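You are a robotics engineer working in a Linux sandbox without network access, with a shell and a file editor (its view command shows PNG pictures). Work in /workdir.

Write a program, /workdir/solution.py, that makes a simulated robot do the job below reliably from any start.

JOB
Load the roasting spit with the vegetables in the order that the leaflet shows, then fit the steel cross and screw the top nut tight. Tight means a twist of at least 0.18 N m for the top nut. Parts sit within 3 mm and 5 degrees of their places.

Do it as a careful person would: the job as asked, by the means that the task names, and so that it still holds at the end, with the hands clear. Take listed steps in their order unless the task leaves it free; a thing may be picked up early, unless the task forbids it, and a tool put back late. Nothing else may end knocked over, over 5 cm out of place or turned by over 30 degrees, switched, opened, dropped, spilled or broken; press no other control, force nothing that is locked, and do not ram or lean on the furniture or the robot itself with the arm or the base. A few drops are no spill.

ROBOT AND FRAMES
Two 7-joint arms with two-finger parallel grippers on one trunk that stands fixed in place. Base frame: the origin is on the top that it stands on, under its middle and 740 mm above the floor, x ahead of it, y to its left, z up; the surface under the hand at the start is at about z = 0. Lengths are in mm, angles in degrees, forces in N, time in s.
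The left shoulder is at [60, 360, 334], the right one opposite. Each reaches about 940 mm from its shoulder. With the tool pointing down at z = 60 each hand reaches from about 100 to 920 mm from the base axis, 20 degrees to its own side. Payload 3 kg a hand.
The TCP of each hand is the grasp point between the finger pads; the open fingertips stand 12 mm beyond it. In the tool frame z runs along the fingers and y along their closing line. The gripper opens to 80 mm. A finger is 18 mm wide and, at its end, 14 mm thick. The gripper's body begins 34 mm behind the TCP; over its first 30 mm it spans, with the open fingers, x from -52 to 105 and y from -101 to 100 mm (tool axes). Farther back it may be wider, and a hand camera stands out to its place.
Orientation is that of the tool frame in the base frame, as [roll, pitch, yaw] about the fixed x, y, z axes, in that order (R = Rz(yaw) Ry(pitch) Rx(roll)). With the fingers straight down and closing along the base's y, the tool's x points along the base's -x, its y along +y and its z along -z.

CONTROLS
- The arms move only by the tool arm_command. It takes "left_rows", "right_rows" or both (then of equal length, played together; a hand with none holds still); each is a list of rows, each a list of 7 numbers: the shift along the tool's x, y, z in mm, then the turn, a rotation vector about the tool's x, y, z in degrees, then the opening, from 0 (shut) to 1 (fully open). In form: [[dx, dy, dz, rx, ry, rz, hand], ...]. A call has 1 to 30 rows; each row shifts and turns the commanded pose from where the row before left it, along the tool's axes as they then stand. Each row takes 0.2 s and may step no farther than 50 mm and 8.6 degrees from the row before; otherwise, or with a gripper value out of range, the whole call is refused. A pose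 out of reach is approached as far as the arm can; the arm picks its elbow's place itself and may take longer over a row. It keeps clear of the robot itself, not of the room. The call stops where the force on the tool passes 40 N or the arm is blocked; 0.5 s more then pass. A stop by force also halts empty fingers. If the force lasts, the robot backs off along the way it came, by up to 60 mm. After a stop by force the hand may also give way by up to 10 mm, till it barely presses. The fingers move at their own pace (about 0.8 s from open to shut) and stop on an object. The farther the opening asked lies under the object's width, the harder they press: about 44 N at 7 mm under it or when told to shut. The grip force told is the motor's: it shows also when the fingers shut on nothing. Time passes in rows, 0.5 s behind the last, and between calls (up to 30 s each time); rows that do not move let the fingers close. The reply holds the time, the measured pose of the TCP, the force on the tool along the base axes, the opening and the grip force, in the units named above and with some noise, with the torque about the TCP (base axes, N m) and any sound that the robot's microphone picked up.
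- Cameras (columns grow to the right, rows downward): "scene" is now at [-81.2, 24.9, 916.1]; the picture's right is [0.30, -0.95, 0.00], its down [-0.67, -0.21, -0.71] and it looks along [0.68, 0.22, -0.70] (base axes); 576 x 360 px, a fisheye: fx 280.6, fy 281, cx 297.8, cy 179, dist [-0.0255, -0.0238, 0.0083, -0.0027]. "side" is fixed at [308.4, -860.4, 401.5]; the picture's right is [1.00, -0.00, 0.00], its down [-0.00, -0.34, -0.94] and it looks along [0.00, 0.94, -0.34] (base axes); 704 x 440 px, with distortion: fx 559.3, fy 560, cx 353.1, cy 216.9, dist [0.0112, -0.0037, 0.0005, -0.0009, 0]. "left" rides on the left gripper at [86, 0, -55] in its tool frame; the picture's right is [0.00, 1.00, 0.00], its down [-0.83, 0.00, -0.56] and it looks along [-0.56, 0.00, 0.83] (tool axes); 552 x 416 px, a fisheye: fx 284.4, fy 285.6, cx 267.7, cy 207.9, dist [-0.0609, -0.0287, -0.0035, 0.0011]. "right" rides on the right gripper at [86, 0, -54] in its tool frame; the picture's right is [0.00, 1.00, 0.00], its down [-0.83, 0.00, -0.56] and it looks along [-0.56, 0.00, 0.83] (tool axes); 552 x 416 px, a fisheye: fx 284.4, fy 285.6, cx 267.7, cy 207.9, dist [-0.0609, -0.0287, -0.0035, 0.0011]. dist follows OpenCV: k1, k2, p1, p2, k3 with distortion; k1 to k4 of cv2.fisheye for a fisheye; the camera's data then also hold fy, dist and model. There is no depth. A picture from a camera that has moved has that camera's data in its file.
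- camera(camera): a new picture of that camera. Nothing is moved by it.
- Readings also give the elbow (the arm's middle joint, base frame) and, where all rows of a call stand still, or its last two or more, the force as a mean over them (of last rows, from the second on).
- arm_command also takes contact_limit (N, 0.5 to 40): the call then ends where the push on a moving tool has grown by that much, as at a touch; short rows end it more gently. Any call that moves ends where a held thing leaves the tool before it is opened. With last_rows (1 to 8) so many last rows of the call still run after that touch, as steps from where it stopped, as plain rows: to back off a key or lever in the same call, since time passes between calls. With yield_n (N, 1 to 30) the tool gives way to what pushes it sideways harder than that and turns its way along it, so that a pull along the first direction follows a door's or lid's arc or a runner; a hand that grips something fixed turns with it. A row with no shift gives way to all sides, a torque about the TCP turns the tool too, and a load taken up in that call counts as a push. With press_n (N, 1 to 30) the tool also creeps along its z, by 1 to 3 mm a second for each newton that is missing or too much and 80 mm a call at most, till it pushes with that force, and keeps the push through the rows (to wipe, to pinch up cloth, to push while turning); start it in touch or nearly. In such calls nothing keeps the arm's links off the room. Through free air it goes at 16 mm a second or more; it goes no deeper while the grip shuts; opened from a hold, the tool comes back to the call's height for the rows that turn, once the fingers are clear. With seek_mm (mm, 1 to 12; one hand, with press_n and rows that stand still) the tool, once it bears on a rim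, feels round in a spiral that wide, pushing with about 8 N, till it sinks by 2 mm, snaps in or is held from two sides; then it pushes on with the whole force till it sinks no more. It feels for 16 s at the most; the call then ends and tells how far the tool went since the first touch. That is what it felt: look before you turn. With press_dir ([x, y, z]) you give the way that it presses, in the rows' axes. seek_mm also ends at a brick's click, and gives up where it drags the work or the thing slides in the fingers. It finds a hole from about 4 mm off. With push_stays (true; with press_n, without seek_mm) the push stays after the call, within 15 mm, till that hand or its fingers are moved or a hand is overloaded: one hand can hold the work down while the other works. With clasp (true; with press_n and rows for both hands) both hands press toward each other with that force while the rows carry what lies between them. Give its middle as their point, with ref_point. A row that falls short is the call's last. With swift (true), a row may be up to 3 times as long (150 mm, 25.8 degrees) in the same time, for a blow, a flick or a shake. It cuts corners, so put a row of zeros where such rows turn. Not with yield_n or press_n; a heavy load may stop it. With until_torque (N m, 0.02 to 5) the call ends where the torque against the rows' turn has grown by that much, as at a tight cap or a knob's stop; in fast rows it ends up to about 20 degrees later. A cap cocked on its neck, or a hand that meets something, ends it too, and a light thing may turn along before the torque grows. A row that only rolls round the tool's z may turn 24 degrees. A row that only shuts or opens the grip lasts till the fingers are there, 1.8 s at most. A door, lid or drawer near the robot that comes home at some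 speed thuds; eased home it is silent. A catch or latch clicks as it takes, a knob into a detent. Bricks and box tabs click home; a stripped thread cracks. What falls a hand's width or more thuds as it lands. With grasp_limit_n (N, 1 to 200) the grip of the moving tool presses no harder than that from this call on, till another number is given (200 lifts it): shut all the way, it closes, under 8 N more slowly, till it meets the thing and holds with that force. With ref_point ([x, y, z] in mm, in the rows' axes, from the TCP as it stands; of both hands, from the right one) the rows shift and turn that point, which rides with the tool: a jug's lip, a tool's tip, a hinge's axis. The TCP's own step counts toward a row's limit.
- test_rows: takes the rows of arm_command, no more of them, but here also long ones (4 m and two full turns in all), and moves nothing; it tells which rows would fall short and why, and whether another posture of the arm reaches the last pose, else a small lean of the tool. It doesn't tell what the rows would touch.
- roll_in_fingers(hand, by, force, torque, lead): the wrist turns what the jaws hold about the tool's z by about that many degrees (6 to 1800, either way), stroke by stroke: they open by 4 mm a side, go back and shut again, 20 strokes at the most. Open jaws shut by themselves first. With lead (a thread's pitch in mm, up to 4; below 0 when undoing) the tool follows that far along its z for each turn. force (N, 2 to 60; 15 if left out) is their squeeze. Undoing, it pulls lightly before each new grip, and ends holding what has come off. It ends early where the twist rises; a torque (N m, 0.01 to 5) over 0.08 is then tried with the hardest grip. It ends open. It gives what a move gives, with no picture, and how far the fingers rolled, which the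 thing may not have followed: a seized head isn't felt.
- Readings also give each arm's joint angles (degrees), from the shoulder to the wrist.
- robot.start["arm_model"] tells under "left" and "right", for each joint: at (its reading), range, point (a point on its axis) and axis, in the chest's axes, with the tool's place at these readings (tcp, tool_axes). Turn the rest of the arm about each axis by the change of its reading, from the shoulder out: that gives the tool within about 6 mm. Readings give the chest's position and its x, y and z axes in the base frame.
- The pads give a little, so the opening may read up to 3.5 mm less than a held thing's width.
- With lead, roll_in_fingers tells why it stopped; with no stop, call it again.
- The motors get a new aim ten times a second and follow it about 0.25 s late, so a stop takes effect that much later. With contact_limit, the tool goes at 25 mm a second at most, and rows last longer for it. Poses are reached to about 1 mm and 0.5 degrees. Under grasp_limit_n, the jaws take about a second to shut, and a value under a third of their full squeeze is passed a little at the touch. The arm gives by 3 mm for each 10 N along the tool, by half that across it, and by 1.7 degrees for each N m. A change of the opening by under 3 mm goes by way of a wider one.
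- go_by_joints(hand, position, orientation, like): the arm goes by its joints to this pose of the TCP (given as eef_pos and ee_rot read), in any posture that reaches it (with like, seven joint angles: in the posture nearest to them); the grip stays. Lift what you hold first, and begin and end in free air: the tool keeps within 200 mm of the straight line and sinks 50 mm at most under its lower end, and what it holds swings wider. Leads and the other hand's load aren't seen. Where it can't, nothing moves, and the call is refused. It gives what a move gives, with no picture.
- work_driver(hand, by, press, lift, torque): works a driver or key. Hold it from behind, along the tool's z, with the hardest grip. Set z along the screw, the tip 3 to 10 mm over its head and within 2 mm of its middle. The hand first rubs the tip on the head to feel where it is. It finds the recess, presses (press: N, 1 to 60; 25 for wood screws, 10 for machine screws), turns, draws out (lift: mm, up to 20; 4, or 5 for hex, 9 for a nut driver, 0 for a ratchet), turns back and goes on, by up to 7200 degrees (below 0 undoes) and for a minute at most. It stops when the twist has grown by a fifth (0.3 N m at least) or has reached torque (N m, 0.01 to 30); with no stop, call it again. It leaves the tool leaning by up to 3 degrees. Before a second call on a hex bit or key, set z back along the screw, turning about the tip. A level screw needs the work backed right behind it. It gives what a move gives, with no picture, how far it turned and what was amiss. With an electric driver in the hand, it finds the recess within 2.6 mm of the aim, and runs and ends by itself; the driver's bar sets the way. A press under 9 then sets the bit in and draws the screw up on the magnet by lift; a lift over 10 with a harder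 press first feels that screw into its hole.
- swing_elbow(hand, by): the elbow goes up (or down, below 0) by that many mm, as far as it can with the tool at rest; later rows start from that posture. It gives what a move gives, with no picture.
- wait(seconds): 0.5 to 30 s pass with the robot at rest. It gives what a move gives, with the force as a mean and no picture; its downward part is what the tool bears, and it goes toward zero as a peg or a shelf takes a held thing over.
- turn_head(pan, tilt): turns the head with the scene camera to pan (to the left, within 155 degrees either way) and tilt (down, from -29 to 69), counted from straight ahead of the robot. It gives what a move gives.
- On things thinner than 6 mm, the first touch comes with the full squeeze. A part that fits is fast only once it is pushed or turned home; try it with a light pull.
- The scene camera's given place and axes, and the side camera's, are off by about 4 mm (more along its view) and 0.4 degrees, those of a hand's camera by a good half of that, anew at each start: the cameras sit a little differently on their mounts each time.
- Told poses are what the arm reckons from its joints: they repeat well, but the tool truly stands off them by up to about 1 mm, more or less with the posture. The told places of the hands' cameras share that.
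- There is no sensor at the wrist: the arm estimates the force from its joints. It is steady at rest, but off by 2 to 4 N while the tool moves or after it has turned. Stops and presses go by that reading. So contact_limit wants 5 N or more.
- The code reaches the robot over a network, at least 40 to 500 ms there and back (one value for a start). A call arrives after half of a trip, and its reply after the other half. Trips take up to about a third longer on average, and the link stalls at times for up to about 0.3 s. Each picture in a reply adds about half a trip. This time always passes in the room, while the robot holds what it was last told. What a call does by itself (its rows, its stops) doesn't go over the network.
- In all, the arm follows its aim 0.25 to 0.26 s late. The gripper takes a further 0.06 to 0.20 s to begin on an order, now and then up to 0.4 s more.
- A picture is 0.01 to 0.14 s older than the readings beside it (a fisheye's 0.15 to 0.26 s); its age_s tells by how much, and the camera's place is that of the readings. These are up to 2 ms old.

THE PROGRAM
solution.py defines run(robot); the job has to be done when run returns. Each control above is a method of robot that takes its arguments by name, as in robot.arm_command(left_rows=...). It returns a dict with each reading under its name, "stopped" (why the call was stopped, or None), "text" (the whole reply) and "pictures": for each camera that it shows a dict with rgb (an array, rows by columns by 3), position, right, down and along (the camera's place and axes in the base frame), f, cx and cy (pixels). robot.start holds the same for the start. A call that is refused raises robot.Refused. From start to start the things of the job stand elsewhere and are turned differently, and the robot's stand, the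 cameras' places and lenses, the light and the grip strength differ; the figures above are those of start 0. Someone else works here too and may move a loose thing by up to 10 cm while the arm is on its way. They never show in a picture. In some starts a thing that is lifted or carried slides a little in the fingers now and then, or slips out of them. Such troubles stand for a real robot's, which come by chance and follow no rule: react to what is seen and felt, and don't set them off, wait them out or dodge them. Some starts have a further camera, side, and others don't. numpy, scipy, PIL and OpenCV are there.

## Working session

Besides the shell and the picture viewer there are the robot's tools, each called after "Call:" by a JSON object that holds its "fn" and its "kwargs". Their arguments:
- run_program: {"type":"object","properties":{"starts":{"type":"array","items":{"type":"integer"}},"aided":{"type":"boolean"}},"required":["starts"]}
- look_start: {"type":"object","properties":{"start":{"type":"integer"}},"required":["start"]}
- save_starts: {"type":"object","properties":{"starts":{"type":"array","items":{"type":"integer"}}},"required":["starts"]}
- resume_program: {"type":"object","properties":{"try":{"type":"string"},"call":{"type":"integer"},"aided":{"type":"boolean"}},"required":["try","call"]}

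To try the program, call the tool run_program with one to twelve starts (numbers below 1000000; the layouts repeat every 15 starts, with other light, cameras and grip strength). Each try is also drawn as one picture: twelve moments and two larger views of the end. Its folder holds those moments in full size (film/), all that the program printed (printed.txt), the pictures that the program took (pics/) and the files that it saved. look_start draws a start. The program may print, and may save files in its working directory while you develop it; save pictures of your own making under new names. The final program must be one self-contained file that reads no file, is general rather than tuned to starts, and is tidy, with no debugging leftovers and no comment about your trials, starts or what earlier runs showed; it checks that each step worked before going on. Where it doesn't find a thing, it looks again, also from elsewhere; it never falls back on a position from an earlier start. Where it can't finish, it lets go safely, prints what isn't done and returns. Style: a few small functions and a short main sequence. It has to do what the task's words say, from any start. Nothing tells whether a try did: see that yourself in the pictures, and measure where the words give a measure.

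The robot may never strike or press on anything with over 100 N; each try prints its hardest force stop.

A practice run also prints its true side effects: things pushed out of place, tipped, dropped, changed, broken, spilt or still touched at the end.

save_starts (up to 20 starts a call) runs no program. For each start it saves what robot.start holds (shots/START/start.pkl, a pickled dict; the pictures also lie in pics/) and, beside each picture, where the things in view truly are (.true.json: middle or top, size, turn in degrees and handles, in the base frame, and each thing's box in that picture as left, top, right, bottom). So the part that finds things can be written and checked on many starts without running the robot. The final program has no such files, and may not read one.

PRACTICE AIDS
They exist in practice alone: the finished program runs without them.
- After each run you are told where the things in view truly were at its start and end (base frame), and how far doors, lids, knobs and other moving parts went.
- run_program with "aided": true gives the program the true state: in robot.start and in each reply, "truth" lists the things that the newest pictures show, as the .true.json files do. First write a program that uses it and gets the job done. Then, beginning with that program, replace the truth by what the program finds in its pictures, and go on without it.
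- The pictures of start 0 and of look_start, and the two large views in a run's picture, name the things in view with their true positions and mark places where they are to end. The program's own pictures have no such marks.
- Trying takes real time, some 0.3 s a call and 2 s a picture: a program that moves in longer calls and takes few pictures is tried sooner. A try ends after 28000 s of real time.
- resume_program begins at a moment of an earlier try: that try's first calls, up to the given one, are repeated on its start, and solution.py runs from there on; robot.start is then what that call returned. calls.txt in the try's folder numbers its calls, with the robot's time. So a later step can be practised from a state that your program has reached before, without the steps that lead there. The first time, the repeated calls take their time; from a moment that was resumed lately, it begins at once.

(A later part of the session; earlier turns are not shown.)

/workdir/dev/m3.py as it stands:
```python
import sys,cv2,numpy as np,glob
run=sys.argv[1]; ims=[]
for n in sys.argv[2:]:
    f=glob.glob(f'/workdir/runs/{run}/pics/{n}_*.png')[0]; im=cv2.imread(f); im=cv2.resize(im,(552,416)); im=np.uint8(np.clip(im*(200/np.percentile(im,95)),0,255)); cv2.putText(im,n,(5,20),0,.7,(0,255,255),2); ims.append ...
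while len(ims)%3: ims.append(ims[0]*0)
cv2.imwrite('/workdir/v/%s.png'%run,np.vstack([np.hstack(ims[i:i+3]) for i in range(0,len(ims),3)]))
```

View /workdir/v/a.png

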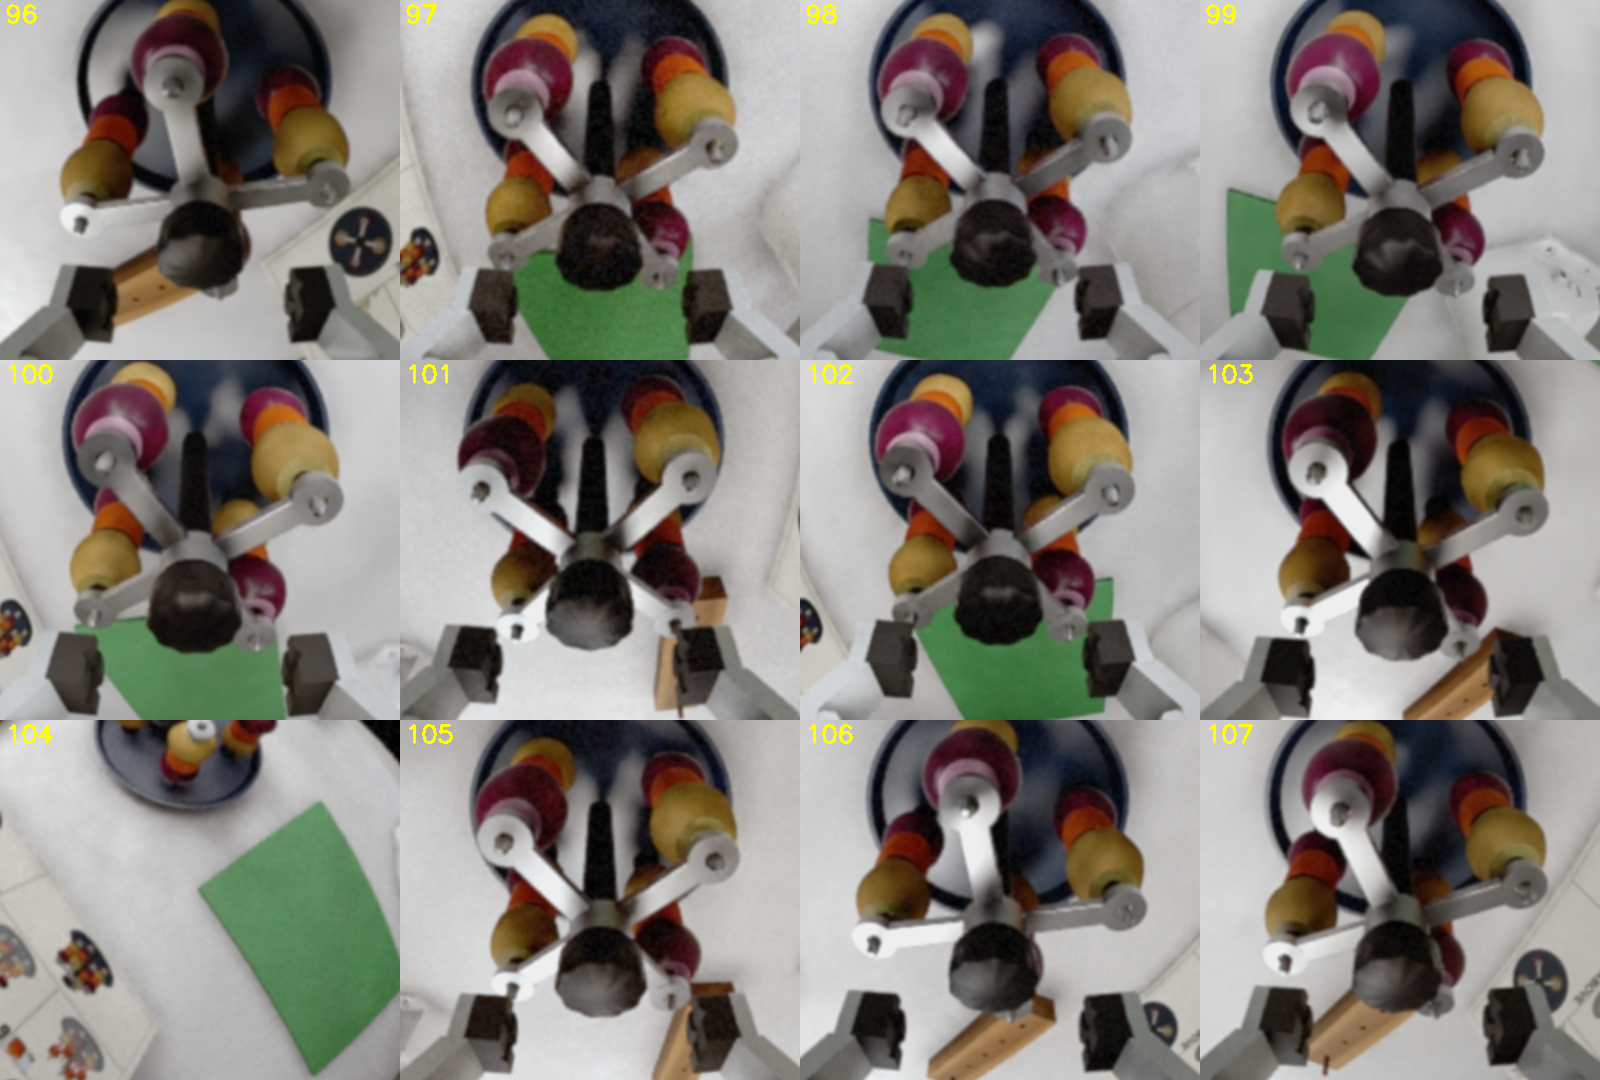

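View /workdir/runs/037_start104/film.png

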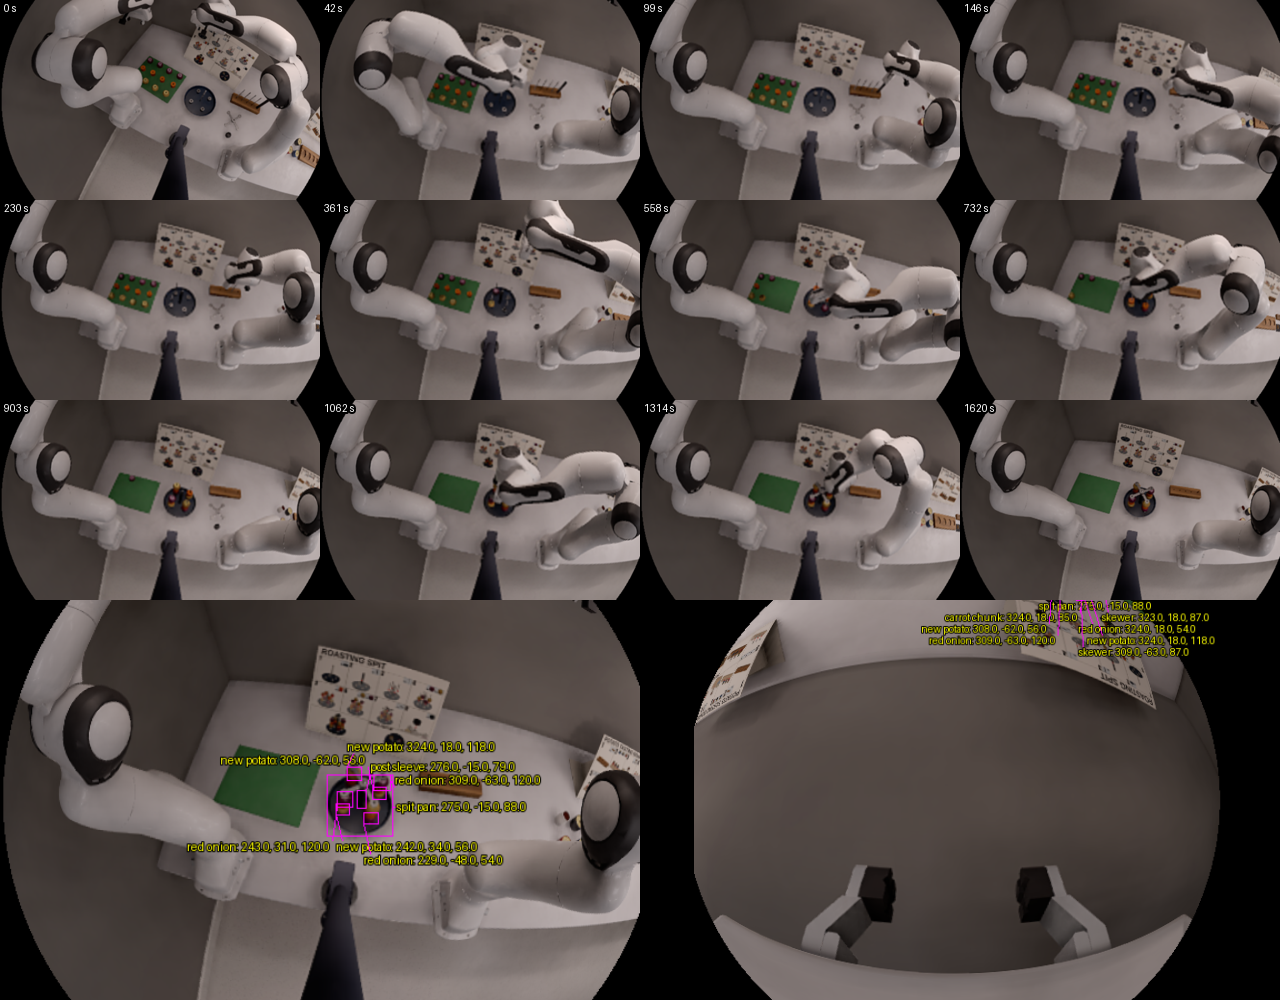

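```bash
cd /workdir; python dev/m3.py 037_start104 719 745 748 757 899 918 921 932 1056; for s in 96 97 98 99 100 101 102 103 104 105 106 107; do echo -n "$s: "; grep -B1 roll_in runs/037_start$s/calls.txt | tr '\n' ';'; echo; done; grep -h ' roll ' runs/027_start7[24]/log.txt | cut -c1-700
```

```text
96: 582 1021.4 s arm_command;583 1086.9 s roll_in_fingers;584 1151.5 s roll_in_fingers;585 1196.1 s roll_in_fingers;
97: 712 1280.5 s arm_command;713 1346.3 s roll_in_fingers;714 1410.0 s roll_in_fingers;715 1447.5 s roll_in_fingers;
98: 1053 1651.9 s arm_command;1054 1719.2 s roll_in_fingers;1055 1785.4 s roll_in_fingers;1056 1824.5 s roll_in_fingers;
99: 627 1029.3 s arm_command;628 1095.5 s roll_in_fingers;629 1161.5 s roll_in_fingers;630 1200.5 s roll_in_fingers;
100: 671 1074.0 s arm_command;672 1139.2 s roll_in_fingers;673 1205.0 s roll_in_fingers;674 1242.9 s roll_in_fingers;
101: 601 973.4 s arm_command;602 1039.5 s roll_in_fingers;603 1104.2 s roll_in_fingers;604 1151.4 s roll_in_fingers;
102: 604 888.8 s arm_command;605 953.0 s roll_in_fingers;606 1016.9 s roll_in_fingers;607 1054.5 s roll_in_fingers;
103: 579 1088.0 s arm_command;580 1153.2 s roll_in_fingers;581 1216.5 s roll_in_fingers;582 1253.6 s roll_in_fingers;
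104: 844 1367.8 s arm_command;845 1392.0 s roll_in_fingers;
105: 575 999.0 s arm_command;576 1063.8 s roll_in_fingers;577 1126.0 s roll_in_fingers;578 1171.4 s roll_in_fingers;
106: 636 953.4 s arm_command;637 1017.7 s roll_in_fingers;638 1081.3 s roll_in_fingers;639 1117.0 s roll_in_fingers;
107: 590 967.6 s arm_command;591 1034.1 s roll_in_fingers;592 1099.0 s roll_in_fingers;593 1144.3 s roll_in_fingers;
   #587 962s/1534 roll l {'hand': 'left', 'by': 1080, 'force': 20, 'torque': 0.3, 'lead': 1.25} [313.6, 89.0, 188.0] [-179.9, -0.2, -64.4] F [0.6, -1.0, -1.4] Mz -0.14 w 51.0 0.1 q [59, -16, -13, 160, -6, 35, -193] fingers rolled: 1060.0 strokes: 7
   #588 1025s/1678 roll l {'hand': 'left', 'by': 1080, 'force': 20, 'torque': 0.3, 'lead': 1.25} [313.5, 89.0, 184.1] [179.3, 0.5, -65.0] F [-0.3, -0.3, -1.4] Mz -0.03 w 51.0 0.0 q [58, -15, -12, 160, -5, 36, -195] fingers rolled: 900.0 strokes: 6
   #589 1061s/1769 roll l {'hand': 'left', 'by': 1080, 'force': 20, 'torque': 0.3, 'lead': 1.25} [313.5, 89.2, 183.0] [-179.6, 0.3, 123.2] F [0.1, -0.5, 0.0] Mz -0.01 w 50.5 0.1 q [32, -16, 17, 161, 9, 34, -16] fingers rolled: 209.0 strokes: 4 stopped: the twist at the wrist rose to the torque asked for
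   #620 1164s/1840 roll r {'hand': 'right', 'by': 1080, 'force': 20, 'torque': 0.3, 'lead': 1.25} [275.2, -15.0, 188.1] [-179.9, -0.1, 129.4] F [1.8, 6.1, -0.5] Mz -0.71 w 50.6 0.0 q [25, -12, 35, 154, 11, 36, 100] fingers rolled: 1030.0 strokes: 7
   #621 1228s/1996 roll r {'hand': 'right', 'by': 1080, 'force': 20, 'torque': 0.3, 'lead': 1.25} [274.9, -14.8, 184.0] [-179.9, -0.2, 129.0] F [3.1, 5.7, 0.1] Mz -0.66 w 50.6 0.1 q [22, -11, 38, 154, 12, 36, 100] fingers rolled: 900.0 strokes: 6
   #622 1265s/2100 roll r {'hand': 'right', 'by': 1080, 'force': 20, 'torque': 0.3, 'lead': 1.25} [275.4, -14.6, 182.4] [180.0, 0.3, -80.5] F [1.8, -1.0, 1.2] Mz 0.05 w 50.5 0.0 q [38, -9, 20, 154, 6, 34, -46] fingers rolled: 248.0 strokes: 4 stopped: the twist at the wrist rose to the torque asked for
```

View /workdir/v/037_start104.png

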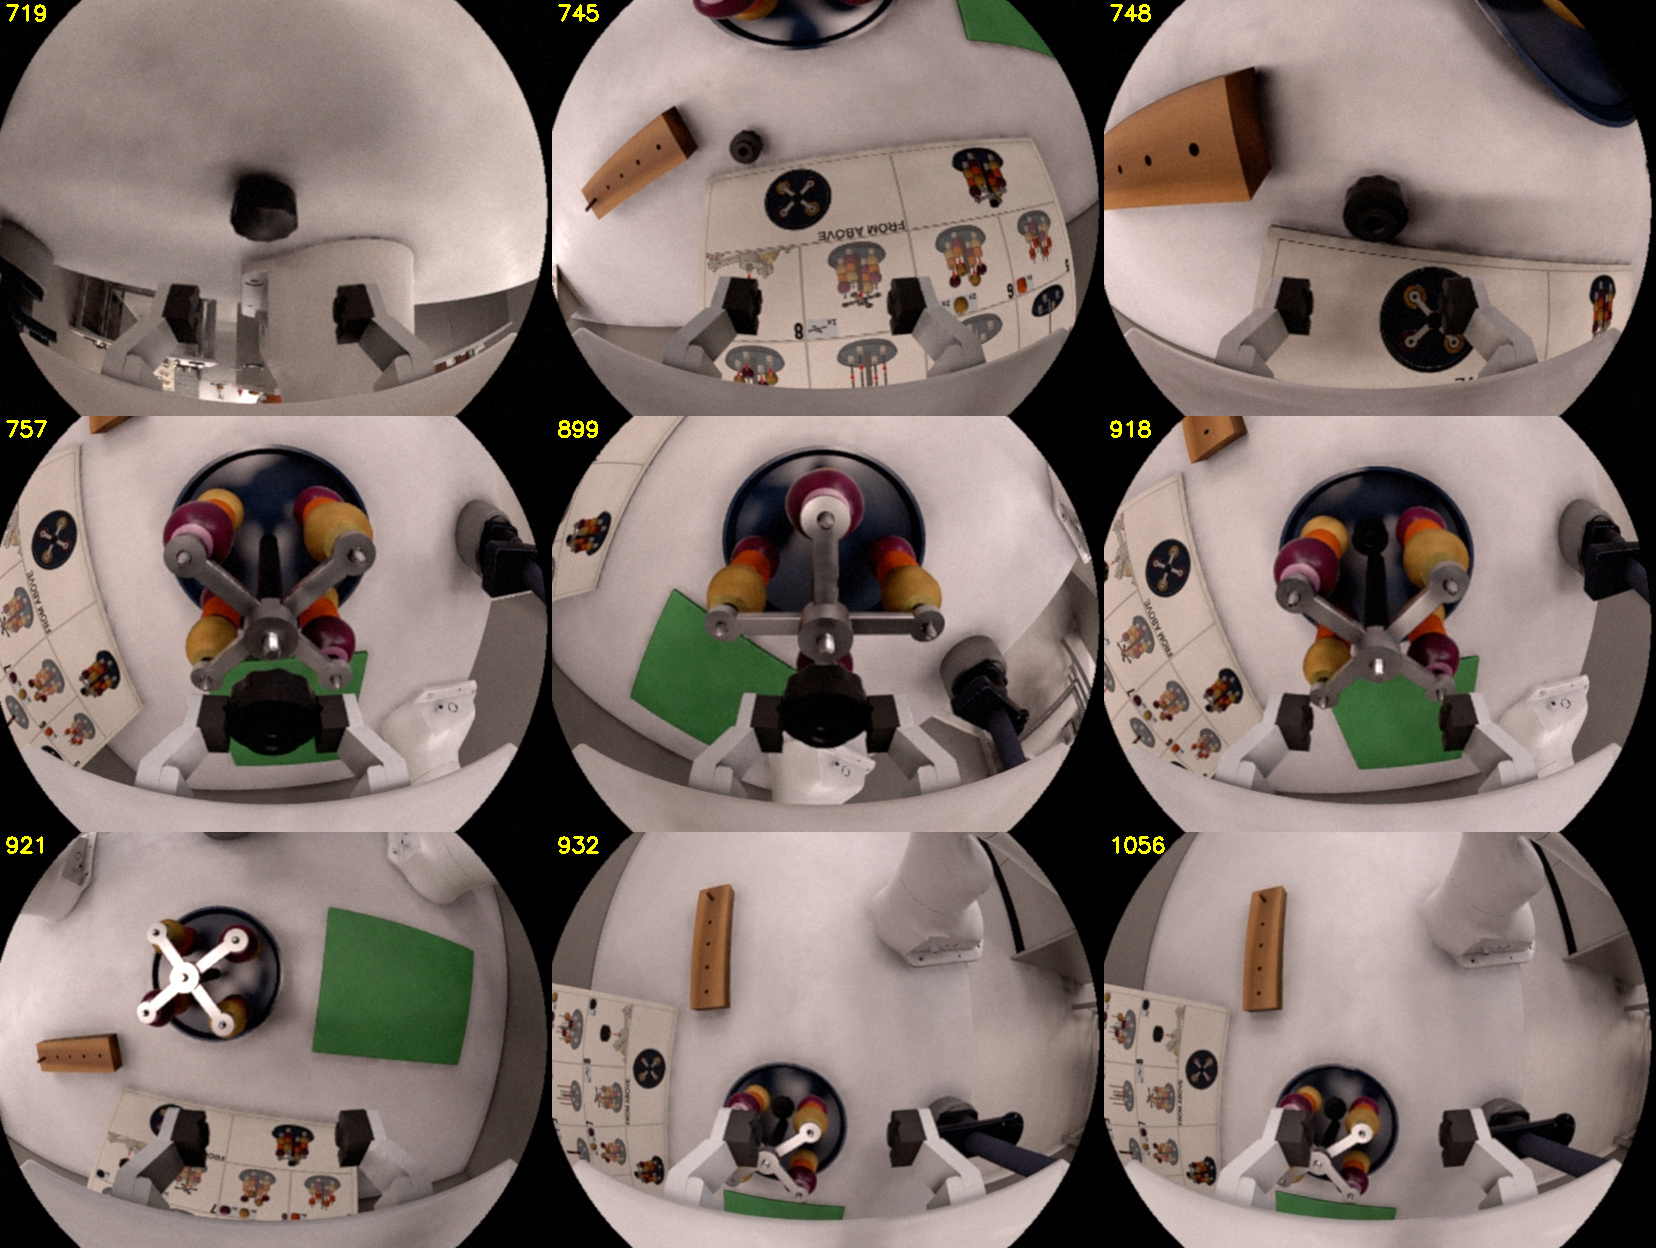

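```bash
cd /workdir; cmp solution.py runs/037_start107/solution.py && echo same; grep -nE 'truth|open\(|pickle|note\(|savez|imwrite' solution.py; grep -nE '^(import|from) |print\(' solution.py
```

```text
same
6:import contextlib
7:import copy
8:import itertools
9:from dataclasses import dataclass, replace
11:import cv2
12:import numpy as np
13:from scipy.optimize import linear_sum_assignment
14:from scipy.spatial import KDTree
15:from scipy.spatial.transform import Rotation
1095:                print(f'{part.shape.name}: {setback}')
1224:        print('Done: the spit is loaded and its nut is tight.')
1226:        print(f'Stopped: {trouble}. Not fitted:', ', '.join(part.shape.name for part in parts[len(cook.table.fitted):]))
```

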